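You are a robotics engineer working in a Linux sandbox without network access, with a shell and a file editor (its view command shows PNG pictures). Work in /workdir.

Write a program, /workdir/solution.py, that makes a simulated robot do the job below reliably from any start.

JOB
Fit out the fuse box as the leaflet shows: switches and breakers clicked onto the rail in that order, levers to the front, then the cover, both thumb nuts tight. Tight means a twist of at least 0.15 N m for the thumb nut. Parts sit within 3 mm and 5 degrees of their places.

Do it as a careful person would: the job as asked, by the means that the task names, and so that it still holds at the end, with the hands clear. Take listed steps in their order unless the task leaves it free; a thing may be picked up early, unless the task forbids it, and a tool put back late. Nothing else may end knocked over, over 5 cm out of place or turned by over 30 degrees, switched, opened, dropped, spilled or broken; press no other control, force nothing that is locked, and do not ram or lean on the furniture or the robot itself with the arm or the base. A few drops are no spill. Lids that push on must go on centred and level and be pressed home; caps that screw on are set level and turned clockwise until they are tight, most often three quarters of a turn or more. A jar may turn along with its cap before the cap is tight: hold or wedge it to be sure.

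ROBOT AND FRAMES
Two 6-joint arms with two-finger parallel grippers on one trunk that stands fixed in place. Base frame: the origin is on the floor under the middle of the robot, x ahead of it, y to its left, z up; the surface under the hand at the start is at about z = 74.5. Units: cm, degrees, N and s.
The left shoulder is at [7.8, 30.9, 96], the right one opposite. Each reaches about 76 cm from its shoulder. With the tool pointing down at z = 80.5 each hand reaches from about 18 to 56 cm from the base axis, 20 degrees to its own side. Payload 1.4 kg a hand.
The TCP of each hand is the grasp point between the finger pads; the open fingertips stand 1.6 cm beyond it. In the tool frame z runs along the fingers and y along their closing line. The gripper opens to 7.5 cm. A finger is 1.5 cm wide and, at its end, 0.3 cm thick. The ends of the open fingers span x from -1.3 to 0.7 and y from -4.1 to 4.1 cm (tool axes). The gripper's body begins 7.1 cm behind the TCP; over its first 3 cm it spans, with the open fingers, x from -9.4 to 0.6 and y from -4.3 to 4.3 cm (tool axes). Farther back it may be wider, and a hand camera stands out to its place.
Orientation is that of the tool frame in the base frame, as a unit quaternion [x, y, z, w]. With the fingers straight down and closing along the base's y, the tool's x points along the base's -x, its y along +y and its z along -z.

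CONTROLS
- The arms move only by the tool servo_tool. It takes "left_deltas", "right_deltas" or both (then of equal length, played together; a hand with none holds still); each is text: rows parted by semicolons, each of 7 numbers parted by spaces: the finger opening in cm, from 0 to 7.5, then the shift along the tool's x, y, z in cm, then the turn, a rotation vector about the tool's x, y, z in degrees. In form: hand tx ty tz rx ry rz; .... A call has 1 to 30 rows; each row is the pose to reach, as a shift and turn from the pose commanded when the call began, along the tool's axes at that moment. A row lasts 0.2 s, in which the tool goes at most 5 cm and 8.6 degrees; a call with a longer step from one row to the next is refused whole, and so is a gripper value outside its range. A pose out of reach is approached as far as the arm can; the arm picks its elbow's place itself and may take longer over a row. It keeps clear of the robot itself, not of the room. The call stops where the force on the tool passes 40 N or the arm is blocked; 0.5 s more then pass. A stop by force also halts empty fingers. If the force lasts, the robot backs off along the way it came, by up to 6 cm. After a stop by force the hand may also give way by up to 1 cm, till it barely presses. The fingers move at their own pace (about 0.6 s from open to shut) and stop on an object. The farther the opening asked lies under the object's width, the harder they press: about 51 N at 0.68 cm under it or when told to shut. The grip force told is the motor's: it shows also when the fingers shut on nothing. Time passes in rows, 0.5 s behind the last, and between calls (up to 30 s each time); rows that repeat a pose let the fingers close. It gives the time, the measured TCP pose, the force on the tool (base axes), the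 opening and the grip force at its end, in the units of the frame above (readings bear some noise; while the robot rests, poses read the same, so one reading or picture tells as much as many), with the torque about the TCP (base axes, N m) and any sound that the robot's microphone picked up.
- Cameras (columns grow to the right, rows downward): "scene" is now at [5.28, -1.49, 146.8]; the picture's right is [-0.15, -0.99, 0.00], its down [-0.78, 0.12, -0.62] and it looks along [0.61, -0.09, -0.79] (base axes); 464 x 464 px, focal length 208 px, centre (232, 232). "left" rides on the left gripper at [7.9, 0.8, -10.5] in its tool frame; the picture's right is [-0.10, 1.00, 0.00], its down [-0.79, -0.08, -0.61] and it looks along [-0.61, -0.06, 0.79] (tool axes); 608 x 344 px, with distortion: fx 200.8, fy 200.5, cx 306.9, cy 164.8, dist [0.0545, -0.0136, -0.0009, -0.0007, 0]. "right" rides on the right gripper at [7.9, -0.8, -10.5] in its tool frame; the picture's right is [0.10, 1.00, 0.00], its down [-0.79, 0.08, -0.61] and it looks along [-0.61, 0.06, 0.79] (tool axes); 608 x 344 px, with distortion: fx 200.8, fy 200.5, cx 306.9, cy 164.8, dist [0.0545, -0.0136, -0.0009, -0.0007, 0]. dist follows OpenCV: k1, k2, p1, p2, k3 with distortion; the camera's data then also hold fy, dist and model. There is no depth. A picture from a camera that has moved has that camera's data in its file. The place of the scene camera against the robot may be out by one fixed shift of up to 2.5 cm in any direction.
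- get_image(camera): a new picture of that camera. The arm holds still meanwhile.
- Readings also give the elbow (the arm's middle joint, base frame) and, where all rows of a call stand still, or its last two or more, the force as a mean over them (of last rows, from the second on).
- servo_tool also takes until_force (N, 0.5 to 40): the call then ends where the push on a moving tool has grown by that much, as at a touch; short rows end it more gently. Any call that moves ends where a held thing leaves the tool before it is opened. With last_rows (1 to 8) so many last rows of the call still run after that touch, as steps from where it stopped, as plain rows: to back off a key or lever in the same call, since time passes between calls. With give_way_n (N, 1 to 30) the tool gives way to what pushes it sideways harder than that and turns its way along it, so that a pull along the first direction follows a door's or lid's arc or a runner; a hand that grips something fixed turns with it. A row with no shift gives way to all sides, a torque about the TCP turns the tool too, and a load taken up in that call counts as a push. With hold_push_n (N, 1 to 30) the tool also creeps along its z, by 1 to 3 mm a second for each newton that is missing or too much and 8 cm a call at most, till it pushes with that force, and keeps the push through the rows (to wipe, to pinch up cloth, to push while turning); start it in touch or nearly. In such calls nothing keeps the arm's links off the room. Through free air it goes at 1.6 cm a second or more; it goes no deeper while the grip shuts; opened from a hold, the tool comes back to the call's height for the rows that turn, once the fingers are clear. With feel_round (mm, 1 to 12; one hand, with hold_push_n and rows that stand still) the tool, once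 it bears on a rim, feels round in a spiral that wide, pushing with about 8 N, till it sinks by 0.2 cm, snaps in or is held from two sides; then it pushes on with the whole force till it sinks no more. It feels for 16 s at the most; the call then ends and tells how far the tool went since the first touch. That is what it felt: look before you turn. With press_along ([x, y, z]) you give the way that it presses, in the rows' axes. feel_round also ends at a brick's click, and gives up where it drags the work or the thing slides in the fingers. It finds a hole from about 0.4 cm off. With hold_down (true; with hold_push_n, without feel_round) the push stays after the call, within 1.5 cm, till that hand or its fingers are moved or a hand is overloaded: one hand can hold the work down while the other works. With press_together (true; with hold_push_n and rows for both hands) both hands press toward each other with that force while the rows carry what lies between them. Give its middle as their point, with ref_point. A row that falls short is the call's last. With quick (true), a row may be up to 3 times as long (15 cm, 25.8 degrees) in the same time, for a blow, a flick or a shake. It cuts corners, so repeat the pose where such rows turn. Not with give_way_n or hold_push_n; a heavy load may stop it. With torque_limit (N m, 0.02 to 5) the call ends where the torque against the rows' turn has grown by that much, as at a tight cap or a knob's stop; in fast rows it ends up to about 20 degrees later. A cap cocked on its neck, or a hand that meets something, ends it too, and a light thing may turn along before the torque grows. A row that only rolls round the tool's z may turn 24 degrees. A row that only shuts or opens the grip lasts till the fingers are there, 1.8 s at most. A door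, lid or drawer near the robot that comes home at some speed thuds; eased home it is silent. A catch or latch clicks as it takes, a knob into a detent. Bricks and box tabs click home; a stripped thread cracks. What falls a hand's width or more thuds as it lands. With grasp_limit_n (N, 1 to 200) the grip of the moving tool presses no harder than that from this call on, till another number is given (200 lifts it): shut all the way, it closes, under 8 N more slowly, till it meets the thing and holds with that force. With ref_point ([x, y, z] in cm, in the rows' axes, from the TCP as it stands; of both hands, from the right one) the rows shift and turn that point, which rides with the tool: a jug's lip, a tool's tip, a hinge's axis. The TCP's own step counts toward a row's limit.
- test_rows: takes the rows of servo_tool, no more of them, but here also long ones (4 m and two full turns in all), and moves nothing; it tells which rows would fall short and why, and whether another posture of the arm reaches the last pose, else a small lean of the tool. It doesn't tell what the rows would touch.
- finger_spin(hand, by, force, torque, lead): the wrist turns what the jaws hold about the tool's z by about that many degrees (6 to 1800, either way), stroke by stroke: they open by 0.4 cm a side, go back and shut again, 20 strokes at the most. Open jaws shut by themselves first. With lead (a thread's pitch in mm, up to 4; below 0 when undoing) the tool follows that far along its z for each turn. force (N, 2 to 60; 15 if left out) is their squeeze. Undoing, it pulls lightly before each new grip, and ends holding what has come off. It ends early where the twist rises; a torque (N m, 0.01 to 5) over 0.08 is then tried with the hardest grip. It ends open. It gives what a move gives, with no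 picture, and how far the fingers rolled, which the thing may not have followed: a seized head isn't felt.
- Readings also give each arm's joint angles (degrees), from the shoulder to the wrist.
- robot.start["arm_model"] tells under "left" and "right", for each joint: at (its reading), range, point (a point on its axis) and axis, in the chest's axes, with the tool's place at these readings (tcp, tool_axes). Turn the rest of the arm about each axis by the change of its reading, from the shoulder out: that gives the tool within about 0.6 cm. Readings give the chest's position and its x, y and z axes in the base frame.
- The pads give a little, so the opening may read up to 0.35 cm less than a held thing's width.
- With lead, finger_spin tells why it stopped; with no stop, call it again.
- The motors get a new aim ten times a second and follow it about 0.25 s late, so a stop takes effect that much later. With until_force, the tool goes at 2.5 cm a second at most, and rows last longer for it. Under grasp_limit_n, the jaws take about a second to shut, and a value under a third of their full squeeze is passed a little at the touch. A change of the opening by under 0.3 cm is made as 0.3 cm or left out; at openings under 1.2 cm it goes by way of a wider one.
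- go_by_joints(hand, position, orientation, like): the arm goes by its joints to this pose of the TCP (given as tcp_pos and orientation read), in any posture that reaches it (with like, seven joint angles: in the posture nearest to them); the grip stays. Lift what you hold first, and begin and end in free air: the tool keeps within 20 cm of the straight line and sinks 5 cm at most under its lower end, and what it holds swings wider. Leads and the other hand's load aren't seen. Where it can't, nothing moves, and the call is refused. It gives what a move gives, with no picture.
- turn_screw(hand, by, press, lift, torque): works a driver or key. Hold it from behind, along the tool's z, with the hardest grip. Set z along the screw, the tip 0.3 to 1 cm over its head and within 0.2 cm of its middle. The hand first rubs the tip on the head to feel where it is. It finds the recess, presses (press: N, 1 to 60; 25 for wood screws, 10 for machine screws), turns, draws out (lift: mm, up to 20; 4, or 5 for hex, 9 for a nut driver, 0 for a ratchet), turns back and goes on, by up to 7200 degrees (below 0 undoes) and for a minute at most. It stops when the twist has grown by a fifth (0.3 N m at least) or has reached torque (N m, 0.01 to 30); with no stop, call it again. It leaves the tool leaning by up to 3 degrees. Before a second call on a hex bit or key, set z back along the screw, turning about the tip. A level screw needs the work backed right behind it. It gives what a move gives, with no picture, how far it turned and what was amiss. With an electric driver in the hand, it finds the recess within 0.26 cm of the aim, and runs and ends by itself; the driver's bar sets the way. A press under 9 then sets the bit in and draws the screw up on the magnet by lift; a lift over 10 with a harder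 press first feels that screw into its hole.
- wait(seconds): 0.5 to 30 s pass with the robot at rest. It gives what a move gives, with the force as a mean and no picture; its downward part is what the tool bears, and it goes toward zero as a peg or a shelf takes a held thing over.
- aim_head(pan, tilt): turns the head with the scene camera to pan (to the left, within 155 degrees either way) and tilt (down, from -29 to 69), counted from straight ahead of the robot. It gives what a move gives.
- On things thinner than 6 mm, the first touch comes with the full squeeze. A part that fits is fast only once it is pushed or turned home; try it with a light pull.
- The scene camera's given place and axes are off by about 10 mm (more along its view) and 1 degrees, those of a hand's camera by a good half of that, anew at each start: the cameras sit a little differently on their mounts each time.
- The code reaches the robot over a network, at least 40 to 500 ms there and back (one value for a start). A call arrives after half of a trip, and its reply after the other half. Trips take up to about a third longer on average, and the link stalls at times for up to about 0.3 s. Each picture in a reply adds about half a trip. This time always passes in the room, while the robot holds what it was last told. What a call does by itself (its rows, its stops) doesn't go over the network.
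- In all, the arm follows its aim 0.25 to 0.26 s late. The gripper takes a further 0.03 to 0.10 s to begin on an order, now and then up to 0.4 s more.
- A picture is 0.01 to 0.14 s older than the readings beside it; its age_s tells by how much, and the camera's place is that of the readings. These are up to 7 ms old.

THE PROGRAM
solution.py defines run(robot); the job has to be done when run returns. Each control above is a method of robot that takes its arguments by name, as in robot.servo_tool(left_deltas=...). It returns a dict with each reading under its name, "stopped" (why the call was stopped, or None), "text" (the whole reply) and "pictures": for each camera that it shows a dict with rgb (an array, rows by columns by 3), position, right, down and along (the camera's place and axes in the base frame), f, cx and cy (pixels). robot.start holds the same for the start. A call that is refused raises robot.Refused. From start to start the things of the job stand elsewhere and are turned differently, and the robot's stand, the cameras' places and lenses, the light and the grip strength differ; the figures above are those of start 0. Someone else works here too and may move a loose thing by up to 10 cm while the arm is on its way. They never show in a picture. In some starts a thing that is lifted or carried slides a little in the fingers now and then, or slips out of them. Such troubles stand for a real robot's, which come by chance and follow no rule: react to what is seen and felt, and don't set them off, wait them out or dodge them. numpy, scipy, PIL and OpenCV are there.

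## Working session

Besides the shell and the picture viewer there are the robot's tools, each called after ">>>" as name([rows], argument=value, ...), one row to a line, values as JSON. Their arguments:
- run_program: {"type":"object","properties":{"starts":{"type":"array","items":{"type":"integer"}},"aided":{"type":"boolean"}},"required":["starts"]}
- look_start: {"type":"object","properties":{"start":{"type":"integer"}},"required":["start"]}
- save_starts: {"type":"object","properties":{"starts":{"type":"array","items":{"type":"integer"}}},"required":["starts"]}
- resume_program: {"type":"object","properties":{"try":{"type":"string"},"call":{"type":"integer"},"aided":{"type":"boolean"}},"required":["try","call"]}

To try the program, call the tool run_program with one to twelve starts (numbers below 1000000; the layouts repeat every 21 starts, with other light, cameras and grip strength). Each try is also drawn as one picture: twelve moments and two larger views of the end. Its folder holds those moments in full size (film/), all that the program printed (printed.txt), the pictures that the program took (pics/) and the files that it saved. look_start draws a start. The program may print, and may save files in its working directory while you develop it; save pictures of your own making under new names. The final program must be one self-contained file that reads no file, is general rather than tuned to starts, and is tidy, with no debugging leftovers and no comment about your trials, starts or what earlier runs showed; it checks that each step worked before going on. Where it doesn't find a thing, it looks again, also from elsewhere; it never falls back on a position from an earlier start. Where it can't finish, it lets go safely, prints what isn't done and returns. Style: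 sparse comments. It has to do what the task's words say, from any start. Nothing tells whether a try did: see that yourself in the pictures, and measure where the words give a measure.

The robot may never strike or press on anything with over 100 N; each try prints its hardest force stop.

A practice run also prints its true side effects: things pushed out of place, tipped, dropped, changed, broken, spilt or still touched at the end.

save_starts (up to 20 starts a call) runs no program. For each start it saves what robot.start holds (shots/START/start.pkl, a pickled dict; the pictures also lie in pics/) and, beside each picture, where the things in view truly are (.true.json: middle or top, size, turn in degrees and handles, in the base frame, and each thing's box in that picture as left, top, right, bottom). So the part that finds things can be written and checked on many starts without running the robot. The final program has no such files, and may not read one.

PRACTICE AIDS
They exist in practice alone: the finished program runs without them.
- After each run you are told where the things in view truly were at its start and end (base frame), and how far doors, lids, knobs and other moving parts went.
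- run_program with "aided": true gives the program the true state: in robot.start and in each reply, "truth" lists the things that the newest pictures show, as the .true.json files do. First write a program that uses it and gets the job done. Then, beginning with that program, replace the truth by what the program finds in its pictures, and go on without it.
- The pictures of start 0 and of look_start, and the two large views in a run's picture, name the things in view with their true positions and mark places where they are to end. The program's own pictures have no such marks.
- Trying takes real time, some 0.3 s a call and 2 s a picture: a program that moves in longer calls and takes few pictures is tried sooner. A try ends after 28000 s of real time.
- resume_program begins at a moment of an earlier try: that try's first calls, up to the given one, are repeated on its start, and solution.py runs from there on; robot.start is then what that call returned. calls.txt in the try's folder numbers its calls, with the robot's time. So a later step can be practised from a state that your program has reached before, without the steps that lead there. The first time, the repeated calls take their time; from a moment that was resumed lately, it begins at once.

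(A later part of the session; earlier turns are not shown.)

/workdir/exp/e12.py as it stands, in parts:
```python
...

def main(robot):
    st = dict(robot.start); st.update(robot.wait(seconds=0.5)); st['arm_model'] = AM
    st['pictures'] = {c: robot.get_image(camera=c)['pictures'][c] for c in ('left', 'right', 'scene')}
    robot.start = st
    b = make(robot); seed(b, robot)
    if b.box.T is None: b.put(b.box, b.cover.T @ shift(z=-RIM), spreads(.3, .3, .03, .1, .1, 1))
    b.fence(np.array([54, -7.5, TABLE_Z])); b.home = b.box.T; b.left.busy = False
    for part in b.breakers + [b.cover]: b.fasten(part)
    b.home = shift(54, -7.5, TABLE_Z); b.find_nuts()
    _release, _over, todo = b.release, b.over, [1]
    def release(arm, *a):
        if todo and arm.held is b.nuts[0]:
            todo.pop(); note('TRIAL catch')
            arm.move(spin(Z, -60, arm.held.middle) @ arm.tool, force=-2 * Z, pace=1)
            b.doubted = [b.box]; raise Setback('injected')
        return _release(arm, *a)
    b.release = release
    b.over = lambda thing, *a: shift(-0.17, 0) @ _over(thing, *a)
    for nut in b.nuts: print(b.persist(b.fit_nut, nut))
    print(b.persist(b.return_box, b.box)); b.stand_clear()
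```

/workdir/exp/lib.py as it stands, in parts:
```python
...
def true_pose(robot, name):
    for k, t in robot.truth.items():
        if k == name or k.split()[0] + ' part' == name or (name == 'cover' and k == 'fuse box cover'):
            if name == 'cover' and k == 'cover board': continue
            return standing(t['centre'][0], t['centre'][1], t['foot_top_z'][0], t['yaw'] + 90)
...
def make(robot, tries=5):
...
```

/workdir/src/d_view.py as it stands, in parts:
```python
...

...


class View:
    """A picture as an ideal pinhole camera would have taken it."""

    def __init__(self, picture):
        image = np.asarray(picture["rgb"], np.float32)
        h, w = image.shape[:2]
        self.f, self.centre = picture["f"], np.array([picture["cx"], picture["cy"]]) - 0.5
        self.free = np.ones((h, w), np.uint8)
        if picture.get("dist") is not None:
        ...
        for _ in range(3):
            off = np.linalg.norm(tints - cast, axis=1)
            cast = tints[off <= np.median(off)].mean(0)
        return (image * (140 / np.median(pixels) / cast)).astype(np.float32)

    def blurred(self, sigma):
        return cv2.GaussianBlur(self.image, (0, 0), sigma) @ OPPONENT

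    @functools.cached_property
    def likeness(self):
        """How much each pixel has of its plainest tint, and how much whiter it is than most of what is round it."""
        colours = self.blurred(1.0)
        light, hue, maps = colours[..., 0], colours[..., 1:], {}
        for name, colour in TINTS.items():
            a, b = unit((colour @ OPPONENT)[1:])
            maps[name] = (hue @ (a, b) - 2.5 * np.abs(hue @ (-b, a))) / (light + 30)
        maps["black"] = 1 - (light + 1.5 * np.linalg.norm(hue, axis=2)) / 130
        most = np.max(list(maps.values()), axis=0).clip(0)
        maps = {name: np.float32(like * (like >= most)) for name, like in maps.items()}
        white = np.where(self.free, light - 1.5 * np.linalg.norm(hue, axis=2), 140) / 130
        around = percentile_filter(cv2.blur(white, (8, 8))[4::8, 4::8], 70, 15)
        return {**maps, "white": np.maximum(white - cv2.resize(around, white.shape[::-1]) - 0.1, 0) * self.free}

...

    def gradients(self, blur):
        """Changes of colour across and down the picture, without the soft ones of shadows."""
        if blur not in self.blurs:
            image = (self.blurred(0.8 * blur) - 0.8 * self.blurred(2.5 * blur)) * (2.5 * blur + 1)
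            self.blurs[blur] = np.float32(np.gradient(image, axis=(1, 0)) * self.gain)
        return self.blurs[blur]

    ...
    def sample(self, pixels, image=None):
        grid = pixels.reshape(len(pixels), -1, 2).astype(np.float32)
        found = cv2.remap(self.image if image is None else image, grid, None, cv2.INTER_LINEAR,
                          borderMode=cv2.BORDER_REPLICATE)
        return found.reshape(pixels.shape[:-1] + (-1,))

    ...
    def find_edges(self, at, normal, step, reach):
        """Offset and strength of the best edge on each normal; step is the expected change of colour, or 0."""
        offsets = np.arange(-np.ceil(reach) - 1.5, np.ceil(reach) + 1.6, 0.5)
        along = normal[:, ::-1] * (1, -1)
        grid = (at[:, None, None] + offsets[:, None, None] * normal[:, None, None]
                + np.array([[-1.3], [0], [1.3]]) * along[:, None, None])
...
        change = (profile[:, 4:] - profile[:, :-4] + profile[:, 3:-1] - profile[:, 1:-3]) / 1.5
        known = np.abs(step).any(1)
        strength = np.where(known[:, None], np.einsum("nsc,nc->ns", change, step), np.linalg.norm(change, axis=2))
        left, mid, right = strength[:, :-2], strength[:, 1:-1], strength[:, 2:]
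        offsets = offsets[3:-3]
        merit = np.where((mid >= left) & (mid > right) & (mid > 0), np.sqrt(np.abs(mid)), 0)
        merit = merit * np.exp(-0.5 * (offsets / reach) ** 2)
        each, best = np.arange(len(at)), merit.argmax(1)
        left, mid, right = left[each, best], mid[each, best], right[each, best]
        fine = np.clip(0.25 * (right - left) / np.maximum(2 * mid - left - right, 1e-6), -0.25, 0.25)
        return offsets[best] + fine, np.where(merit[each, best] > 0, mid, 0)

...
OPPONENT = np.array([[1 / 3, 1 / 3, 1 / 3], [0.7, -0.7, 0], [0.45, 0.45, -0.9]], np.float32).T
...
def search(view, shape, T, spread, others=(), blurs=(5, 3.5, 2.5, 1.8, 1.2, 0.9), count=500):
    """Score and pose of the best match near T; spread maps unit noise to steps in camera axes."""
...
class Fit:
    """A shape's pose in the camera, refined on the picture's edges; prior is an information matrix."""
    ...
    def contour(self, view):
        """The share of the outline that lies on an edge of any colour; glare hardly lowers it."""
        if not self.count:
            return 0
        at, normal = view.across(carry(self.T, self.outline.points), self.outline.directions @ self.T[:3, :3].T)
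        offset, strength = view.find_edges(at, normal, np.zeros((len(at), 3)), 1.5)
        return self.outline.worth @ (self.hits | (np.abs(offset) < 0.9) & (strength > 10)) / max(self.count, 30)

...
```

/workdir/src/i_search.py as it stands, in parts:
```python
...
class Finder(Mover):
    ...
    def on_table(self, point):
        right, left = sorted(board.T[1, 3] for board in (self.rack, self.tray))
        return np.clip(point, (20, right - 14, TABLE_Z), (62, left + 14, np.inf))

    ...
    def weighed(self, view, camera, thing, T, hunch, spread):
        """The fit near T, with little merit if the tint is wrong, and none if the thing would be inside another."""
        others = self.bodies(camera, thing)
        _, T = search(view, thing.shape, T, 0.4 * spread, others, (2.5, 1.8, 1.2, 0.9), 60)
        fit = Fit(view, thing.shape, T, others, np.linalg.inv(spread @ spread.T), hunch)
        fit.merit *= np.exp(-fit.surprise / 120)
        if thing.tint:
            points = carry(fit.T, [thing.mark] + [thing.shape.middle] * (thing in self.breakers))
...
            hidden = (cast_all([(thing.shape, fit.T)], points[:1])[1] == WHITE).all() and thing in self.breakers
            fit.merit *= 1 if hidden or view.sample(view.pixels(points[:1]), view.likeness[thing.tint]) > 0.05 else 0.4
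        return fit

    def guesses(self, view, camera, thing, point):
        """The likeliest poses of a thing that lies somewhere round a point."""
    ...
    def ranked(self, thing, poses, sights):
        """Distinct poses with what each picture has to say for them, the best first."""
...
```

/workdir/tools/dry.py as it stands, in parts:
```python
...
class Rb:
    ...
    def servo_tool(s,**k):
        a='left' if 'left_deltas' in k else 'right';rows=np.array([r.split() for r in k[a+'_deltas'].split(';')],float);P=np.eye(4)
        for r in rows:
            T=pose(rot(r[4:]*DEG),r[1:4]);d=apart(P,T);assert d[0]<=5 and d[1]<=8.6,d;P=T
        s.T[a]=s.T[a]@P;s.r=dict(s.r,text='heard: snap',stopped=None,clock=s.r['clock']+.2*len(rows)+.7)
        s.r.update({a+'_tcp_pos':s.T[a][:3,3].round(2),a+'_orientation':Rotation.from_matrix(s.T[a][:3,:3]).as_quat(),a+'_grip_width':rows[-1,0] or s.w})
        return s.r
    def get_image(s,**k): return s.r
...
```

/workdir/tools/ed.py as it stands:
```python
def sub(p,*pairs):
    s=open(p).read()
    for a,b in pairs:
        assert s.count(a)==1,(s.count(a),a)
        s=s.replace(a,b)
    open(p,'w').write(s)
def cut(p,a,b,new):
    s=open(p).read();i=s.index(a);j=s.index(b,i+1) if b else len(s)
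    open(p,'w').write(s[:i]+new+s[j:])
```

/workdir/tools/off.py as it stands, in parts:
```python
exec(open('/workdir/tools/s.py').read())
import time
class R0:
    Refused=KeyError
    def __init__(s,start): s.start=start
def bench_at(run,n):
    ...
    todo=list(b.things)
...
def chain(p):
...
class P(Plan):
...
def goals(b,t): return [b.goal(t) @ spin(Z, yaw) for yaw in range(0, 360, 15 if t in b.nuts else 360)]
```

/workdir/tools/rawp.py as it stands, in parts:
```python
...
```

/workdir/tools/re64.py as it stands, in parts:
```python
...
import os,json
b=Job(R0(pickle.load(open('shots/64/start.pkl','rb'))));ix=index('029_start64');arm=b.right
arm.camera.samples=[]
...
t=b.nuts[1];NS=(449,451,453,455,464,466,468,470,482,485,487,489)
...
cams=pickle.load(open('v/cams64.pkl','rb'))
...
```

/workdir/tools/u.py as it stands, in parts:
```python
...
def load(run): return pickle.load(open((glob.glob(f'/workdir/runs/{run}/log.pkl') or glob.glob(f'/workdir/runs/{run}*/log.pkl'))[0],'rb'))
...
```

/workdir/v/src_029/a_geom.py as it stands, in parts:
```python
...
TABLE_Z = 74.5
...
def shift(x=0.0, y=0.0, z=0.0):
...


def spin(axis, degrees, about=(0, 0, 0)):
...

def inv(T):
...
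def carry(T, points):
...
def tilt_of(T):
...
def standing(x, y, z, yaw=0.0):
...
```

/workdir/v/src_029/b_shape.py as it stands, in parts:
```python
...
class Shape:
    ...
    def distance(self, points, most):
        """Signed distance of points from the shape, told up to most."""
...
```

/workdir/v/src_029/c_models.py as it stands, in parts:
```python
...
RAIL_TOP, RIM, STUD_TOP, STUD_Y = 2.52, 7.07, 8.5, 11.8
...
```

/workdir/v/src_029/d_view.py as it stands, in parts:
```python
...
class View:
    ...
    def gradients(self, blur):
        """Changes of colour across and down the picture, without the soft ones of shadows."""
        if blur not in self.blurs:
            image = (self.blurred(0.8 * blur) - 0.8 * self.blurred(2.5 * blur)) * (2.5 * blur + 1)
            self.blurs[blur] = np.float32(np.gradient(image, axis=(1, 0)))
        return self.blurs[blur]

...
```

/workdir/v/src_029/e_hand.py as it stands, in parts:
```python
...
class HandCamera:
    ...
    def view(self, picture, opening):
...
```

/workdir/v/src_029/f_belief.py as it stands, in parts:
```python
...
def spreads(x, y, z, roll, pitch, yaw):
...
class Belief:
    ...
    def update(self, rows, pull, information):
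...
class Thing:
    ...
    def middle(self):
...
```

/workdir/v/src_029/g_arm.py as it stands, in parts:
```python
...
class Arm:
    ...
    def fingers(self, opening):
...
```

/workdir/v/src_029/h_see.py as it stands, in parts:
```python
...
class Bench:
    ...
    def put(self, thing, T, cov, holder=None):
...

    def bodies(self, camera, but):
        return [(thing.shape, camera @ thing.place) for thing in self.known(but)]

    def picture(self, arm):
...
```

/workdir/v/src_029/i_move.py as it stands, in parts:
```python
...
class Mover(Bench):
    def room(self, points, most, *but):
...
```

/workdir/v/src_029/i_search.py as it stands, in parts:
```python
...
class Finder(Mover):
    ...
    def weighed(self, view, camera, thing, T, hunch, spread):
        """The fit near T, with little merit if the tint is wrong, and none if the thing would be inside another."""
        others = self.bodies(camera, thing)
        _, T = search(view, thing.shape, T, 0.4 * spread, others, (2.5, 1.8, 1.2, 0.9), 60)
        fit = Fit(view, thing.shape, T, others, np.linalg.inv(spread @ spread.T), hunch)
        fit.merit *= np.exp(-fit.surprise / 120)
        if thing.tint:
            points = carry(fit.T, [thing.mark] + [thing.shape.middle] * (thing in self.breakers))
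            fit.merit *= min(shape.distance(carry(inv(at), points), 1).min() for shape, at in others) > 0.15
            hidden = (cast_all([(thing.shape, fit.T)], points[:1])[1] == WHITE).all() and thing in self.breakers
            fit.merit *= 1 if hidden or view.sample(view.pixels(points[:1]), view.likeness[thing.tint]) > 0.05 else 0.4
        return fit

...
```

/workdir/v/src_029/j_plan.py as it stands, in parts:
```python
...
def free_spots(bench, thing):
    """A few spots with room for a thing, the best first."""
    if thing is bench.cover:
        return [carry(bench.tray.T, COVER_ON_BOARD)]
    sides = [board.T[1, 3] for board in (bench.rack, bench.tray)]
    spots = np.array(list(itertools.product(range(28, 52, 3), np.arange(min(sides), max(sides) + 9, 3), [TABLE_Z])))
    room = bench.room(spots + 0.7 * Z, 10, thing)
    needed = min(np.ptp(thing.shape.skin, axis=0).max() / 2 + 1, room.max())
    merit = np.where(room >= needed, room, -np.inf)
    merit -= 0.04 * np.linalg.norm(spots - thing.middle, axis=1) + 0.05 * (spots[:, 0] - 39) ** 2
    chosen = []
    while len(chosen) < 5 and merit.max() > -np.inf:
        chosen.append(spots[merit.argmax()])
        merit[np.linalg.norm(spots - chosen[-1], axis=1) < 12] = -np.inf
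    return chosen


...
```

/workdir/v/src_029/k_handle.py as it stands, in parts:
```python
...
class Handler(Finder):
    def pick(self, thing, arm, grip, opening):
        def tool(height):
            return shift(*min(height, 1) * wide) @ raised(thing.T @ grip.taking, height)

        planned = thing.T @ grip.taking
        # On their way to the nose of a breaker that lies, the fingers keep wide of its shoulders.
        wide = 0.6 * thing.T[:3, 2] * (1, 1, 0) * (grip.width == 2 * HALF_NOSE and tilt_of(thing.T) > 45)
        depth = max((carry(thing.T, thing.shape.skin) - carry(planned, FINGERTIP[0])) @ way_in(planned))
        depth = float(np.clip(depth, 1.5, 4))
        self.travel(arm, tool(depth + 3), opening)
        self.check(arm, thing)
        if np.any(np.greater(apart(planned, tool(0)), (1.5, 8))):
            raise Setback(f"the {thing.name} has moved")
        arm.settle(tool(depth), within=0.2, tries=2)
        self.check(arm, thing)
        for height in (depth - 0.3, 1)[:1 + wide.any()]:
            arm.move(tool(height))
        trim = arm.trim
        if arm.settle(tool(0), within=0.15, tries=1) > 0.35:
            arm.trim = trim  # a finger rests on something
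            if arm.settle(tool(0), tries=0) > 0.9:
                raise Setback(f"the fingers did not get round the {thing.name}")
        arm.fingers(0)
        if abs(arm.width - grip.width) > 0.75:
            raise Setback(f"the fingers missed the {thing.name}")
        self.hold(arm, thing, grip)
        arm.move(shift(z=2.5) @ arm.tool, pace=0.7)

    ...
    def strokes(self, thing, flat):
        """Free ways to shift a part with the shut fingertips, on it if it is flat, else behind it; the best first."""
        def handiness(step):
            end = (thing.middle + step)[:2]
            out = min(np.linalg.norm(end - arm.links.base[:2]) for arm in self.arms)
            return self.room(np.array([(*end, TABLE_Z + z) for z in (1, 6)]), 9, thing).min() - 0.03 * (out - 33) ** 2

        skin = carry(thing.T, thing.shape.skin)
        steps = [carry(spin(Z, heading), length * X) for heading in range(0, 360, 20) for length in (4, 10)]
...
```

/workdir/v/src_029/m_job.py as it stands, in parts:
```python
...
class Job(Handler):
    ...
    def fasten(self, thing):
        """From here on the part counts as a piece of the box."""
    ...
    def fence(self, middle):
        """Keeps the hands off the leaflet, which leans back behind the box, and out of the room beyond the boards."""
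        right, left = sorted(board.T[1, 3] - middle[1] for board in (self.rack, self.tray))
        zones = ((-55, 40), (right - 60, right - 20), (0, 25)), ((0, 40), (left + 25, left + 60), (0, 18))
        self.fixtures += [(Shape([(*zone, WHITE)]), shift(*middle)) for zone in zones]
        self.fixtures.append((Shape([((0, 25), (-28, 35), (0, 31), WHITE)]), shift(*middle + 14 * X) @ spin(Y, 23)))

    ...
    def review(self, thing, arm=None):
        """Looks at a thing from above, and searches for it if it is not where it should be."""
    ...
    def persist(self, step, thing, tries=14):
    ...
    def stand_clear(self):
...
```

```bash
cd /workdir; cat src/g_arm.py | sed -n 60,186p; python3 tools/rawp.py 029_start64 1.3 3 435 438 458 517 520 522
```

```text
        """Poses on the way that the joints take by themselves."""
        q, to = self.joints(T), self.joints(goal)
        return [self.frames(angles)[0] for angles in np.linspace(q, to, int(np.abs(to - q).max() / 3) + 2)]

    def error_slopes(self, T):
        """How joint offsets (degrees) and sag under weight move the tool."""
        tool, points, axes = self.frames(self.joints(T))
        slopes = np.r_[np.cross(axes, tool[:3, 3] - points).T, axes.T] * DEG
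        weights = ((1.5, points[1:3].mean(0), 1), (1, points[2:4].mean(0), 2), (0.5, points[4], 3),
                   (1, carry(tool, (-4, 0, -10)), 5))
        load = [sum(mass * np.cross(Z, at - points[j]) @ axes[j] for mass, at, link in weights if link >= j)
                for j in range(1, 5)]
        return np.c_[slopes, slopes[:, 1:5] * load / (80, 50, 10, 10)]


class Arm:
    ERRORS = np.diag([0.6, 1.2, 1.2, 3, 2.5, 3] + [0.7] * 4 + [0.5] * 3 + [0.1] * 3 + [0.4 * DEG] * 3) ** 2
    PLAY = spreads(0.08, 0.08, 0.06, 0.2, 0.2, 0.2)

    def __init__(self, robot, side, belief):
        self.robot, self.side, self.belief, self.held, self.busy = robot, side, belief, None, True
        points = robot.start["arm_model"][side]["point"]
        self.links = Linkage(np.r_[points[0][:2], points[1][2]] + robot.start["chest position"])
        self.home_slopes = self.links.error_slopes(shift(*self.links.base + (30, 0, -6)) @ pointing())
        self.home_slopes[3:] = 0
        self.errors = np.zeros(len(self.ERRORS) + 6)
        belief.reset(self, block_diag(self.ERRORS, self.PLAY))
        self.read, self.heard = np.eye(4), ""
        self.note(robot.start)
        self.command, self.opening, self.trim = self.read, 7.5, np.zeros(3)
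        self.camera = HandCamera(robot.start["pictures"][side], self.read, self.width)

    def note(self, reply):
        read = pose(Rotation.from_quat(reply[self.side + "_orientation"]).as_matrix(), reply[self.side + "_tcp_pos"])
        distance, angle = apart(self.read, read)
        kept = np.exp(-0.1 - distance / 8 - angle / 30)
        self.errors[-6:] *= kept
        self.belief.fade(slice(self.slot.stop - 6, self.slot.stop), kept, (1 - kept ** 2) * self.PLAY)
        self.reply, self.read = reply, read
        self.heard += "".join(line for line in reply["text"].splitlines() if line.startswith("heard"))
        self.width = reply[self.side + "_grip_width"]

    def correct(self, step):
        self.errors += step

    def slopes(self, read):
        return np.c_[self.links.error_slopes(read) - self.home_slopes, np.eye(6, 3), both(read[:3, :3]), np.eye(6)]

    @property
    def tool(self):
        """Where the tool truly is."""
        return nudged(self.read, self.slopes(self.read) @ self.errors)

    def reading_for(self, tool):
        read = tool
        for _ in range(3):
            read = nudged(tool, -self.slopes(read) @ self.errors)
        return read

    @property
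    def dropped(self):
        return self.held and (self.width < EMPTY or "left the tool" in (self.reply["stopped"] or ""))

    def play(self, commands, opening=None):
        self.opening = self.opening if opening is None else opening
        rows = [inv(self.command) @ T for T in commands[:30]]
        text = "; ".join(" ".join(f"{value:.4f}" for value in (self.opening, *T[:3, 3], *rotvec(T[:3, :3]) / DEG))
                         for T in rows)
        self.note(self.robot.servo_tool(**{self.side + "_deltas": text}))
        fell_short = self.reply["stopped"] or "as far as the arm can" in self.reply["text"]
        self.command = self.read if fell_short else commands[len(rows) - 1]
        if self.reply["stopped"] or self.dropped:
            raise Setback(f"the {self.held.name} left the fingers" if self.dropped else self.reply["stopped"])
        if any(int(force) > 12 for force in re.findall(r"leant on .*?(\d+) N", self.reply["text"])):
            raise Setback("the arm touched something")
        if commands[30:]:
            self.play(self.steps(commands[30:31], 4.5) + commands[31:])

    def steps(self, commands, pace):
        """Evenly spaced rows along a chain of commands; long moves ease out."""
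        chain = [self.command] + list(commands)
        lengths = [np.max(np.divide(apart(a, b), (pace, min(7.5, 3 * pace)))) + 1e-6 for a, b in zip(chain, chain[1:])]
        reached = np.r_[0, np.cumsum(lengths)]
        strides = np.cumsum([1] * (int(reached[-1]) + 1) + [0.7, 0.45, 0.2] * int(reached[-1] > 3 and pace >= 2))
        marks = np.interp(strides[:-1] / strides[-1], reached / reached[-1], range(len(chain)))
        return [nudged(chain[int(m)], gap(chain[int(m)], chain[int(m) + 1]) * (m % 1)) for m in marks] + chain[-1:]

    def command_for(self, tool, force=(0, 0, 0), at=None):
        """The command under which the soft joints keep this pose while the tool bears its load and pushes."""
        read = self.links.leaned(shift(*self.trim) @ self.reading_for(tool), 0.1)
        if self.links.margin(read) < -0.3:
            raise Setback("a pose is out of reach")
        q = self.links.joints(read)
        _, points, axes = self.links.frames(q)
        torques = np.cross((tool[:3, 3] if at is None else at) - points, force)
        if self.held:
            middle = carry(tool @ self.held.T, self.held.shape.middle)
            torques = torques + np.cross(middle - points, self.held.weight * Z)
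        q += (torques * axes).sum(1) / STIFFNESS
        return self.links.frames(np.clip(q, *JOINT_RANGES.T))[0]

    def move(self, *tools, force=(0, 0, 0), at=None, pace=1.5, rest=0, opening=None):
        rows = self.steps([self.command_for(tool, force, at) for tool in tools], pace)
        self.play(rows + rows[-1:] * rest, opening)

    def push(self, tool, forces, at=None, pace=1.5, rest=0):
        rows = self.steps([self.command_for(tool, force, at) for force in forces], pace)
        self.play(rows + rows[-1:] * rest)

    def settle(self, tool, point=(0, 0, 0), within=0.12, tries=3):
        """Goes to a pose in free air and trims away what a point of the tool falls short by; tells the rest."""
        for left in range(tries, -1, -1):
            self.move(tool, rest=1)
            short = carry(tool, point) - carry(self.tool, point)
            if not left or not within < np.linalg.norm(short) < 1.5:
                return np.linalg.norm(short)
            self.trim = np.clip(self.trim + 0.8 * short, -0.9, 0.9)

    def fingers(self, opening):
        self.play([self.command] * 2, opening)

    def twist(self, degrees, torque, squeeze):
        """Turns a nut with the fingers; tells how far they rolled and whether the torque was reached."""
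        lead = THREAD_MM if degrees > 0 else -THREAD_MM
        self.note(self.robot.finger_spin(hand=self.side, by=degrees, force=squeeze, torque=torque, lead=lead))
        self.command, self.opening = self.read, min(self.width, 7.5)
        return self.reply.get("fingers rolled", 0), "torque asked" in (self.reply["stopped"] or "")
```

View /workdir/v/a.png

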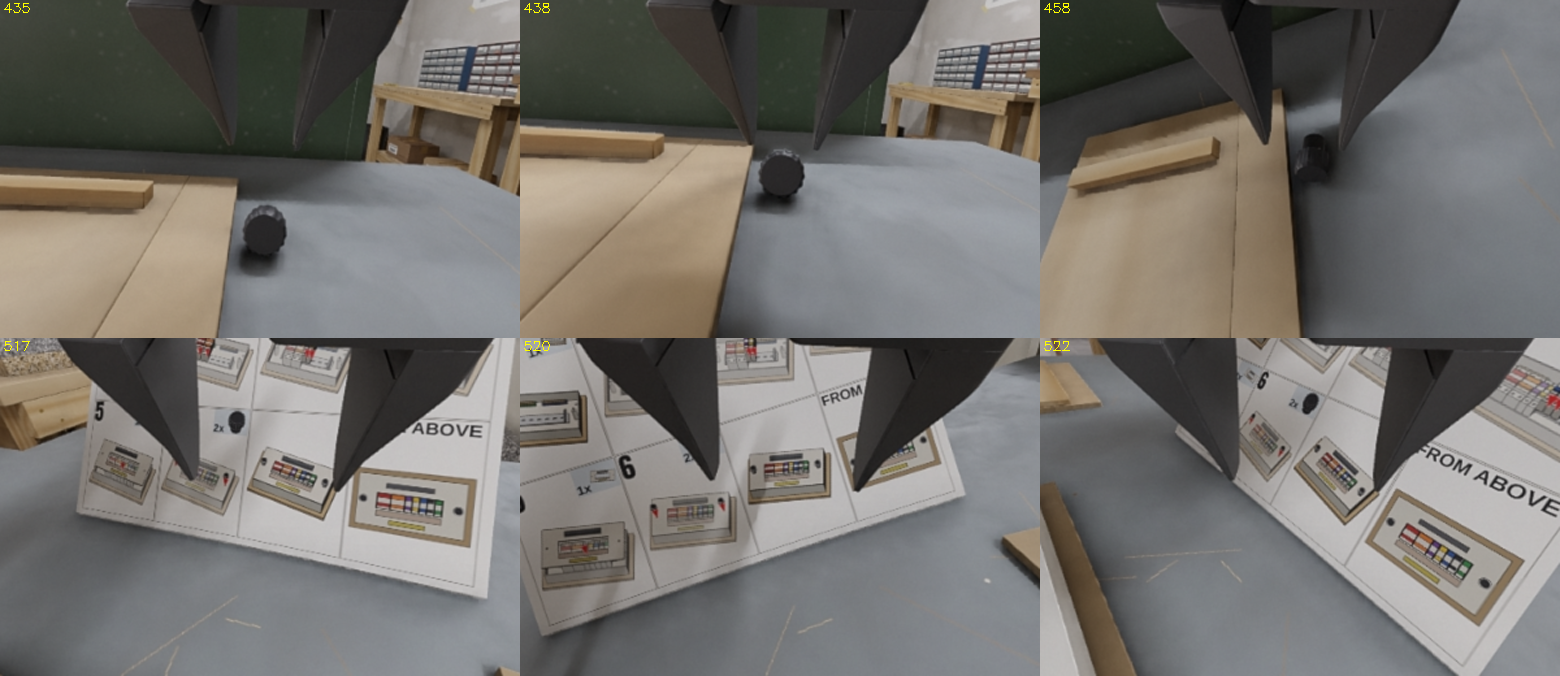

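```bash
cd /workdir; python3 - <<'E'
import sys;sys.path.insert(0,'tools')
from ed import sub
sub('src/d_view.py',
('''    def gradients(self, blur):''','''    @functools.cached_property
    def gain(self):
        """What makes up for the weak contrast in deep shade."""
        light = cv2.dilate(cv2.medianBlur(self.image.max(2), 5), np.ones((7, 7)))
        return np.clip(SHADE[0] / (cv2.blur(light, (5, 5)) + 1), 1, SHADE[1])[..., None]

    def gradients(self, blur):'''),
('np.float32(np.gradient(image, axis=(1, 0)))','np.float32(np.gradient(image, axis=(1, 0)) * self.gain)'),
('''        profile = self.sample(grid).mean(2) @ OPPONENT
''','''        profile = self.sample(grid).mean(2) @ OPPONENT * self.sample(at, self.gain)[:, None]
'''),
('class View:','SHADE = [120, 3]\n\n\nclass View:'))
sub('src/i_search.py',
('''            fit.merit *= min(shape.distance(carry(inv(at), points), 1).min() for shape, at in others) > 0.15
''','''            fit.merit *= self.room(carry(inv(camera), points), 1, thing).min() > 0.15
'''))
E
cat > /tmp/t2.py <<'E'
__name__='x'
exec(open('/workdir/tools/re64.py').read())
for S in ([1,1],[100,3],[130,3],[160,4]):
    SHADE[:]=S
    sights,rank=[],[]
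    for n in (482,485,487):
        v=arm.camera.view(picture(ix[n]),7.5);cam=cams[n];t0=time.time();sights=sights[-3:]+[(v,cam)]
        g=b.guesses(v,cam,t,np.array([34,-48,77.]))
        rank=b.ranked(t,[T for T,_ in rank[:4]]+g,sights)
        print(S,n,len(g),' '.join(f'{carry(T,t.shape.middle).round(1)} t{tilt_of(T):.0f} z{T[:2,2].round(1)} {v.round(1)};' for T,v in rank[:3]),'%.0fs'%(time.time()-t0))
    # chance quality on bare table in shade and in light
    for name,n,ps in (('true',485,[(33.7,-51.05)]),('shade',485,[(30,-53),(28,-53),(26,-53),(36,-54)]),('shade',482,[(38,-54),(42,-54),(30,-55)]),('light',485,[(30,-43),(28,-40),(32,-38),(26,-44)])):
        v=arm.camera.view(picture(ix[n]),7.5);cam=cams[n];qs=[]
        for p in ps:
            T=cam@standing(*p,75.65,122)@spin(Y,75)@shift(*-t.shape.middle);cov=spreads(.5,.5,.5,4,4,6)
            f=Fit(v,t.shape,search(v,t.shape,T,np.sqrt(cov))[1],(),np.linalg.inv(cov),T);qs.append('%.2f/%.2f/%.2f'%(f.quality,f.contour(v),f.merit))
        print('   ',name,*qs)
E
python3 /tmp/t2.py
```

```text
[1, 1] 482 6 [ 34.9 -48.6  75.6] t99 z[ 1.  -0.2] [0.5]; [ 35.6 -49.3  75.6] t88 z[-0.2  1. ] [0.2]; 7s
[1, 1] 485 14 [ 34.9 -48.6  75.6] t99 z[ 1.  -0.2] [ 0.5 -0.2]; [ 33.2 -51.   76.5] t56 z[-0.3  0.8] [-0.4  0.4]; 7s
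[1, 1] 487 26 [ 31.6 -50.3  77.7] t67 z[-0.6  0.7] [-0.1 -0.2  0.8]; [ 33.2 -51.   76.5] t56 z[-0.3  0.8] [ 0.2  0.5 -0.3]; [ 34.9 -48.6  75.6] t99 z[ 1.  -0.2] [ 0.5 -0.2 -0.2]; 8s
    true 0.60/0.60/0.98
    shade 0.00/0.00/0.00 0.00/0.00/0.00 0.00/0.00/0.00 0.18/0.19/0.06
    shade 0.00/0.00/0.00 0.13/0.13/0.03 0.09/0.09/0.01
    light 0.00/0.00/0.00 0.00/0.00/0.00 0.00/0.00/0.00 0.00/0.00/0.00
[100, 3] 482 8 [ 34.9 -48.6  75.6] t90 z[ 1.  -0.1] [0.5]; [ 35.6 -49.3  75.6] t88 z[-0.2  1. ] [0.2]; [ 35.5 -48.9  75.9] t107 z[-0.1  0.9] [0.1]; 7s
[100, 3] 485 44 [ 33.3 -51.   76.4] t57 z[-0.3  0.8] [0.2 0.7]; [ 33.4 -51.1  76. ] t14 z[ 0.1 -0.2] [0.  0.5]; [ 34.9 -48.6  75.6] t90 z[ 1.  -0.1] [ 0.5 -0.2]; 8s
[100, 3] 487 50 [ 31.4 -50.2  77.8] t67 z[-0.6  0.7] [ 0.2 -0.2  1. ]; [ 32.8 -50.8  75.9] t14 z[ 0.1 -0.2] [0.  0.6 0.2]; [ 33.3 -51.   76.4] t57 z[-0.3  0.8] [ 0.2  0.6 -0.3]; 9s
    true 0.70/0.71/1.45
    shade 0.05/0.05/0.00 0.00/0.00/0.00 0.00/0.00/0.00 0.30/0.33/0.21
    shade 0.00/0.00/0.00 0.16/0.16/0.05 0.18/0.18/0.06
    light 0.00/0.00/0.00 0.00/0.00/0.00 0.00/0.00/0.00 0.00/0.00/0.00
[130, 3] 482 10 [ 34.9 -48.6  75.5] t98 z[ 1.  -0.2] [0.6]; [ 35.6 -49.3  75.6] t88 z[-0.2  1. ] [0.2]; [ 35.5 -48.8  75.9] t106 z[-0.1  1. ] [0.1]; 7s
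[130, 3] 485 45 [ 33.8 -51.2  75.5] t66 z[-0.5  0.8] [0.8 0.8]; [ 33.3 -51.   76.4] t58 z[-0.3  0.8] [0.3 0.8]; [ 33.4 -51.1  76. ] t14 z[ 0.1 -0.2] [0.  0.6]; 7s
[130, 3] 487 56 [ 33.6 -51.   75.7] t71 z[-0.5  0.8] [0.2 0.8 0.1]; [ 31.4 -50.2  77.9] t67 z[-0.6  0.7] [ 0.1 -0.1  1. ]; [ 32.8 -50.8  75.9] t14 z[ 0.1 -0.2] [0.  0.6 0.2]; 9s
    true 0.69/0.70/1.45
    shade 0.14/0.14/0.03 0.00/0.00/0.00 0.00/0.00/0.00 0.33/0.35/0.25
    shade 0.00/0.00/0.00 0.30/0.30/0.20 0.22/0.22/0.09
    light 0.00/0.00/0.00 0.00/0.00/0.00 0.00/0.00/0.00 0.00/0.00/0.00
[160, 4] 482 15 [ 34.9 -48.6  75.5] t98 z[ 1.  -0.2] [0.7]; [ 35.6 -49.3  75.6] t88 z[-0.2  1. ] [0.2]; [ 34.5 -48.   77.3] t68 z[ 0.9 -0. ] [0.2]; 7s
[160, 4] 485 58 [ 33.3 -51.   76.3] t61 z[-0.3  0.8] [0.3 0.8]; [ 33.4 -51.1  76. ] t14 z[ 0.1 -0.2] [0.1 0.7]; [ 34.9 -48.9  75.5] t98 z[ 1.  -0.2] [0.7 0. ]; 7s
[160, 4] 487 59 [ 31.4 -50.2  77.9] t67 z[-0.6  0.7] [ 0.2 -0.1  1.1]; [ 32.8 -50.8  75.9] t14 z[ 0.1 -0.2] [0.1 0.6 0.3]; [ 41.9 -51.1  76. ] t88 z[ 1.  -0.2] [0.1 0.5 0.3]; 9s
    true 0.69/0.71/1.48
    shade 0.18/0.18/0.05 0.00/0.00/0.00 0.00/0.00/0.00 0.38/0.40/0.34
    shade 0.00/0.00/0.00 0.31/0.31/0.20 0.28/0.28/0.15
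    light 0.00/0.00/0.00 0.00/0.00/0.00 0.00/0.00/0.00 0.00/0.00/0.00
```

```bash
cd /workdir; python3 - <<'E'
import sys;sys.path.insert(0,'tools')
from ed import sub
sub('src/d_view.py',
('''        white = np.where(self.free''','''        maps["black"] = -np.log1p(-maps["black"].clip(0, 0.9))  # by ratio, so that black stands out in shade too
        white = np.where(self.free'''))
E
sed -i 's/for S in (.*):/for S in ([1,1],[110,3],[130,3]):/; /# chance quality/,$d' /tmp/t2.py; python3 /tmp/t2.py; cat src/f_belief.py | sed -n 1,40p; cat exp/e11.py | tail -20
```

```text
[1, 1] 482 5 [ 33.4 -50.8  76.1] t112 z[-0.6  0.7] [0.4]; [ 33.5 -51.2  75.5] t79 z[-0.6  0.8] [0.2]; [ 33.5 -50.7  76. ] t110 z[ 0.1 -0.9] [0.1]; 7s
[1, 1] 485 13 [ 32.6 -50.1  77.7] t27 z[-0.4 -0.2] [ 0.4 -0.2]; 8s
[1, 1] 487 31 [ 31.6 -50.3  77.7] t67 z[-0.6  0.7] [-0.1 -0.3  0.8]; [ 33.  -50.9  75.8] t11 z[-0.1 -0.1] [-0.1 -0.2  0.4]; [ 32.6 -50.1  77.7] t27 z[-0.4 -0.2] [ 0.4 -0.2 -0.1]; 9s
[110, 3] 482 45 [ 33.4 -51.1  75.9] t169 z[-0.2  0.1] [0.8]; [ 33.3 -50.9  76. ] t111 z[-0.6  0.7] [0.7]; [ 33.6 -51.2  75.3] t94 z[-0.6  0.8] [0.6]; 7s
[110, 3] 485 50 [ 33.8 -51.2  75.5] t66 z[-0.5  0.8] [0.7 0.8]; [ 33.3 -51.   76.4] t60 z[-0.3  0.8] [0.2 0.7]; [ 33.9 -51.2  75.6] t16 z[-0.2 -0.1] [0.2 0.4]; 8s
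[110, 3] 487 61 [ 33.1 -51.   75.9] t150 z[0.4 0.2] [0.2 0.4 0.7]; [ 31.4 -50.2  77.8] t67 z[-0.6  0.7] [ 0.2 -0.1  1. ]; [ 33.6 -51.   75.7] t71 z[-0.5  0.8] [0.2 0.8 0.1]; 8s
[130, 3] 482 33 [ 33.4 -51.1  75.9] t169 z[-0.2  0.1] [0.8]; [ 33.4 -50.9  76. ] t111 z[-0.6  0.7] [0.8]; [ 33.5 -50.7  75.7] t120 z[ 0.1 -0.9] [0.4]; 3s
[130, 3] 485 54 [ 33.4 -51.   76.4] t62 z[-0.5  0.7] [0.5 0.5]; [ 33.6 -51.2  75.7] t70 z[-0.3  0.9] [0.4 0.4]; [ 33.9 -51.2  75.6] t16 z[-0.2 -0.1] [0.3 0.4]; 7s
[130, 3] 487 62 [ 31.4 -50.3  77.9] t66 z[-0.6  0.7] [ 0.3 -0.1  0.9]; [ 32.1 -50.4  76.7] t28 z[-0.4 -0.3] [0.6 0.3 0.2]; [ 33.4 -51.   76.4] t62 z[-0.5  0.7] [ 0.6  0.5 -0. ]; 9s


# ---------------------------------------------------------------- what is known, and how well

def spreads(x, y, z, roll, pitch, yaw):
    return np.diag([x, y, z, roll * DEG, pitch * DEG, yaw * DEG]) ** 2


MODEL_ERROR = spreads(0.02, 0.02, 0.02, 0.1, 0.1, 0.1)


def both(turn):
    return np.kron(np.eye(2), turn)


def lever(offset):
    """Maps a step of a body about one point to its step about another, offset from the first."""
    return np.block([[np.eye(3), np.cross(np.eye(3), offset).T], [np.zeros((3, 3)), np.eye(3)]])


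class Belief:
    """A Kalman filter over the things' poses and the errors of the arms' readings."""

    def __init__(self):
        self.members, self.cov = [], np.zeros((0, 0))

    def reset(self, member, cov):
        if member not in self.members:
            member.slot = slice(len(self.cov), len(self.cov) + len(cov))
            self.members.append(member)
            self.cov = np.pad(self.cov, (0, len(cov)))
        self.fade(member.slot, 0, cov)

    def fade(self, slot, kept, noise):
        self.cov[slot] *= kept
        self.cov[:, slot] *= kept
        self.cov[slot, slot] += noise

    def slopes(self, *parts):
        rows = np.zeros((6, len(self.cov)))
    b = make(robot); seed(b, robot)
    if b.box.T is None: b.put(b.box, b.cover.T @ shift(z=-RIM), spreads(.3, .3, .03, .1, .1, 1))
    b.fence(np.array([54, -7.5, TABLE_Z])); b.home = b.box.T; b.left.busy = False
    for part in b.breakers + [b.cover]: b.fasten(part)
    b.find_nuts(); nut = b.nuts[0]
    for dx, dy in ((0, 0), (-.2, 0), (0, .25), (.25, 0), (0, -.25), (-.3, .1), (.2, .25), (.25, -.25), (-.3, -.3), (0, .45), (0, 0), (-.15, -.1)):
      try:
        note('TRIAL', dx, dy); off = shift(dx, dy)
        arm = b.bring(nut); b.travel(arm, b.over(nut, 4.5)); b.check(arm, nut, b.box)
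        for h in (1.8, 1.55):
            arm.settle(off @ b.over(nut, h), nut.T[:3, 3], 0.08); b.check(arm, b.box)
        middle = b.goal(nut)[:3, 3]
        note('STAGE lower'); arm.move(off @ b.over(nut, 0.4), force=-2 * Z, at=middle, pace=0.3, rest=2); b.check(arm, b.box)
        for size in (1.5, 2.5):
            note('STAGE wiggle', size)
            arm.push(off @ b.over(nut, 0.4), [(size * np.cos(a), size * np.sin(a), -1) for a in range(8)] + [-2 * Z], middle, pace=0.5, rest=2); b.check(arm, b.box)
        note('STAGE tug'); arm.push(off @ b.over(nut, 0.4), [2.5 * arm.tool[:3, 1] - Z], middle, pace=0.5, rest=2); b.check(arm, b.box)
        note('STAGE up'); arm.move(arm.tool); arm.move(shift(z=3) @ arm.tool, pace=0.7)
      except Setback as e:
        with contextlib.suppress(Setback): b.recover(nut)
```

```bash
cd /workdir; cat > /tmp/t3.py <<'E'
__name__='x'
exec(open('/workdir/tools/re64.py').read())
for x in (35,34.8,35.3):
    b.put(t,standing(x,-42.9,75.65,89)@spin(Y,75)@shift(*-t.shape.middle),c)
    seen=[]
    for a,tools,step in b.strokes(t,False):
        k=tuple(step[:2].round().tolist())
        if k not in seen: seen.append(k)
    print(x,seen)
    p=P(b,t,goals(b,t));print(p.ok and chain(p),p.ok and p.opening)
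E
python3 /tmp/t3.py
```

```text
35 [(-5.0, -9.0), (-2.0, -3.0), (-2.0, 10.0), (-2.0, -10.0), (-1.0, -4.0), (-1.0, 4.0), (2.0, -10.0), (1.0, 4.0), (1.0, -4.0)]
r w2.4 at [ 35. -42.  77.] z[-0.  -0.3 -1. ] m8.4 c2.3 > r w2.4 at [27. 23. 76.] z[ 0.2  0.4 -0.9] m2.0 c2.2 > l w2.4 at [27. 23. 76.] z[ 0.2  0.4 -0.9] m5.2 c2.4 > l w2.4 at [39. 10. 84.] z[-0.2 -0.8 -0.5] m5.3 c1.7 3.16
34.8 [(-5.0, 9.0), (-5.0, -9.0), (-2.0, -3.0), (-2.0, 3.0), (-2.0, 10.0), (-2.0, -10.0), (-1.0, -4.0), (-1.0, 4.0), (2.0, -10.0), (1.0, 4.0), (1.0, -4.0), (2.0, 10.0)]
r w2.4 at [ 35. -42.  77.] z[-0.  -0.4 -0.9] m6.6 c2.2 > r w2.4 at [28. 24. 77.] z[ 0.1  0.8 -0.6] m5.5 c1.1 > l w2.4 at [28. 24. 77.] z[ 0. -0. -1.] m8.3 c0.1 > l w2.4 at [38. 10. 85.] z[ 0. -0. -1.] m4.9 c0.0 3.16
35.3 [(-2.0, 10.0), (-2.0, -10.0), (-1.0, 4.0), (-1.0, -4.0), (1.0, 4.0), (1.0, -4.0)]
r w2.4 at [ 35. -42.  77.] z[ 0.3  0.1 -1. ] m8.8 c2.5 > r w2.4 at [ 28. -31.  77.] z[-0.2  0.2 -1. ] m8.9 c2.9 > r w2.4 at [ 27. -31.  76.] z[ 0.2  0.4 -0.9] m3.6 c2.3 > r w2.4 at [27. 23. 76.] z[ 0.2  0.4 -0.9] m2.0 c2.2 > l w2.4 at [27. 23. 76.] z[ 0.2  0.4 -0.9] m5.2 c2.4 > l w2.4 at [39. 10. 84.] z[-0.2 -0.8 -0.5] m5.3 c1.7 3.76
```

```bash
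cd /workdir; python3 - <<'E'
import sys,pickle;sys.path.insert(0,'tools')
from ed import sub
sub('src/d_view.py',('SHADE = [120, 3]\n\n\n',''),('np.clip(SHADE[0] / (cv2.blur(light, (5, 5)) + 1), 1, SHADE[1])','np.clip(110 / (cv2.blur(light, (5, 5)) + 1), 1, 3)'))
sub('src/k_handle.py',
('''            return self.room(np.array([(*end, TABLE_Z + z) for z in (1, 6)]), 9, thing).min() - 0.03 * (out - 33) ** 2

''','''            room = self.room(np.array([(*end, TABLE_Z + z) for z in (1, 6)]), 9, thing).min()
            return room - 0.03 * (out - 33) ** 2 - 0.4 * abs(end[1] - np.clip(end[1], *self.sides()))

'''),
('''            arm.trim = trim  # a finger rests on something
''','''            arm.trim = trim  # a finger rests on something; beside a nut it may slide off inward
            if thing in self.nuts:
                arm.fingers(grip.width + 0.1)
'''))
s=open('src/i_search.py').read().replace('sorted(board.T[1, 3] for board in (self.rack, self.tray))','self.sides()');open('src/i_search.py','w').write(s)
sub('src/j_plan.py',('''    sides = [board.T[1, 3] for board in (bench.rack, bench.tray)]
''','''    right, left = bench.sides()
'''),('np.arange(min(sides), max(sides) + 9, 3)','np.arange(right, left + 9, 3)'))
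sub('src/m_job.py',('sorted(board.T[1, 3] - middle[1] for board in (self.rack, self.tray))','self.sides() - middle[1]'))
sub('src/h_see.py',('''    def bodies(self, camera, but):''','''    def sides(self):
        """The y of the right and of the left board."""
        return np.sort([board.T[1, 3] for board in (self.rack, self.tray)])

    def bodies(self, camera, but):'''))
st=pickle.load(open('shots/64/start.pkl','rb'))
AM={s:{'point':[list(map(float,p)) for p in st['arm_model'][s]['point']]} for s in ('left','right')}
open('exp/e13.py','w').write(f'AM = {AM}\n'+'''
def main(robot):
    st = dict(robot.start); st.update(robot.servo_tool(right_deltas='7.5 0 0 -3 0 0 0;7.5 0 0 -6 0 0 0;7.5 0 0 -6 0 0 0;7.5 0 0 -6 0 0 0')); st.update(robot.wait(seconds=1)); st['arm_model'] = AM
    st['pictures'] = {c: robot.get_image(camera=c)['pictures'][c] for c in ('left', 'right', 'scene')}
    robot.start = st
    b = make(robot, 10); c = spreads(.3, .3, .03, .1, .1, 1)
    b.put(b.box, true_pose(robot, 'cover') @ shift(z=-RIM), c); b.put(b.rack, standing(46, 44.1, TABLE_Z, -1), c); b.put(b.tray, standing(47.3, -35.9, TABLE_Z, -2), c)
    b.home = shift(49, -2.5, TABLE_Z); b.fence(b.home[:3, 3]); b.left.busy = False
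    for part in b.breakers + [b.cover, b.nuts[0]]: b.fasten(part)
    b.review(b.box)
    b.nuts[1].last_seen = np.array([34, -47, 76.])
    print(b.persist(b.fit_nut, b.nuts[1]))
    b.stand_clear()
''')
E
tools/b.sh e13
```

```text
(no output)
```

>>> resume_program(try="029_start64", call=481, aided=true)

```text
start 64: the program ran to its end; ended at 2169 s after 290 calls; force stops 0; side effects: none; picture: runs/031_start64/film.png
truly, at the start (base frame, cm): fuse box cover middle [49.3, -36.0, 77.5], turned -92.0 degrees; red main switch middle [51.6, 36.5, 79.3], turned -91.0 degrees; orange safety switch middle [52.0, 51.5, 79.3], turned -91.0 degrees; purple breaker middle [40.1, 41.3, 79.3], turned -91.0 degrees; yellow breaker middle [40.4, 52.8, 79.3], turned -91.0 degrees; blue breaker middle [51.8, 44.0, 79.3], turned -91.0 degrees; black breaker middle [40.0, 35.8, 79.3], turned -91.0 degrees; green breaker middle [40.3, 47.1, 79.3], turned -91.0 degrees; thumb nut middle [37.6, -30.5, 76.6], turned -171.0 degrees; thumb nut middle [35.0, -42.9, 75.6], turned 179.0 degrees; fuse box middle [49.0, -2.5, 78.8], turned -90.0 degrees; breaker board middle [46.0, 44.1, 75.3], turned -91.0 degrees; cover board middle [47.3, -35.9, 75.5], turned -92.0 degrees
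truly, at the end (base frame, cm): fuse box cover middle [38.9, -1.9, 82.6], turned -90.0 degrees; red main switch middle [38.9, 4.4, 80.2], turned -90.0 degrees; orange safety switch middle [38.8, 0.8, 80.2], turned -90.0 degrees; purple breaker middle [38.8, -1.9, 80.2], turned -90.0 degrees; yellow breaker middle [38.8, -3.7, 80.2], turned -90.0 degrees; blue breaker middle [38.8, -5.5, 80.2], turned -90.0 degrees; black breaker middle [38.8, -7.3, 80.2], turned -90.0 degrees; green breaker middle [38.8, -9.1, 80.2], turned -90.0 degrees; thumb nut middle [38.8, -13.7, 83.4], turned -67.0 degrees; thumb nut middle [38.9, 9.9, 83.4], turned -70.0 degrees; breaker board middle [46.0, 44.1, 75.3], turned -91.0 degrees; cover board middle [47.3, -36.0, 75.5], turned -92.0 degrees; polishing rag middle [38.2, -82.9, 96.1], its own corners [[24.5, -96.2, 96.1], [50.5, -96.6, 96.1], [51.3, -70.4, 96.1], [25.2, -69.9, 96.1]], 100% lying open
truly, parts that move: vice handle turns from 0 (shut) to 4900 (open) degrees: 0 at the start, 0 to 0 on the way, 0 at the end; vice jaw slides from -2 (shut) to 55 (open) mm: -2 at the start, -2 to -2 on the way, -2 at the end
thumb nut, try 1: the thumb nut can't be gripped where it is
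thumb nut, try 2: the thumb nut has moved
thumb nut, try 3: the thumb nut is not where it should be
thumb nut, try 4: the thumb nut lies awkwardly
thumb nut, try 5: the thumb nut is not where it should be
thumb nut, try 6: the thumb nut is not where it should be
thumb nut, try 7: the thumb nut lies awkwardly
thumb nut, try 8: the thumb nut can't be gripped where it is
thumb nut, try 9: the thumb nut can't be gripped where it is
True
```

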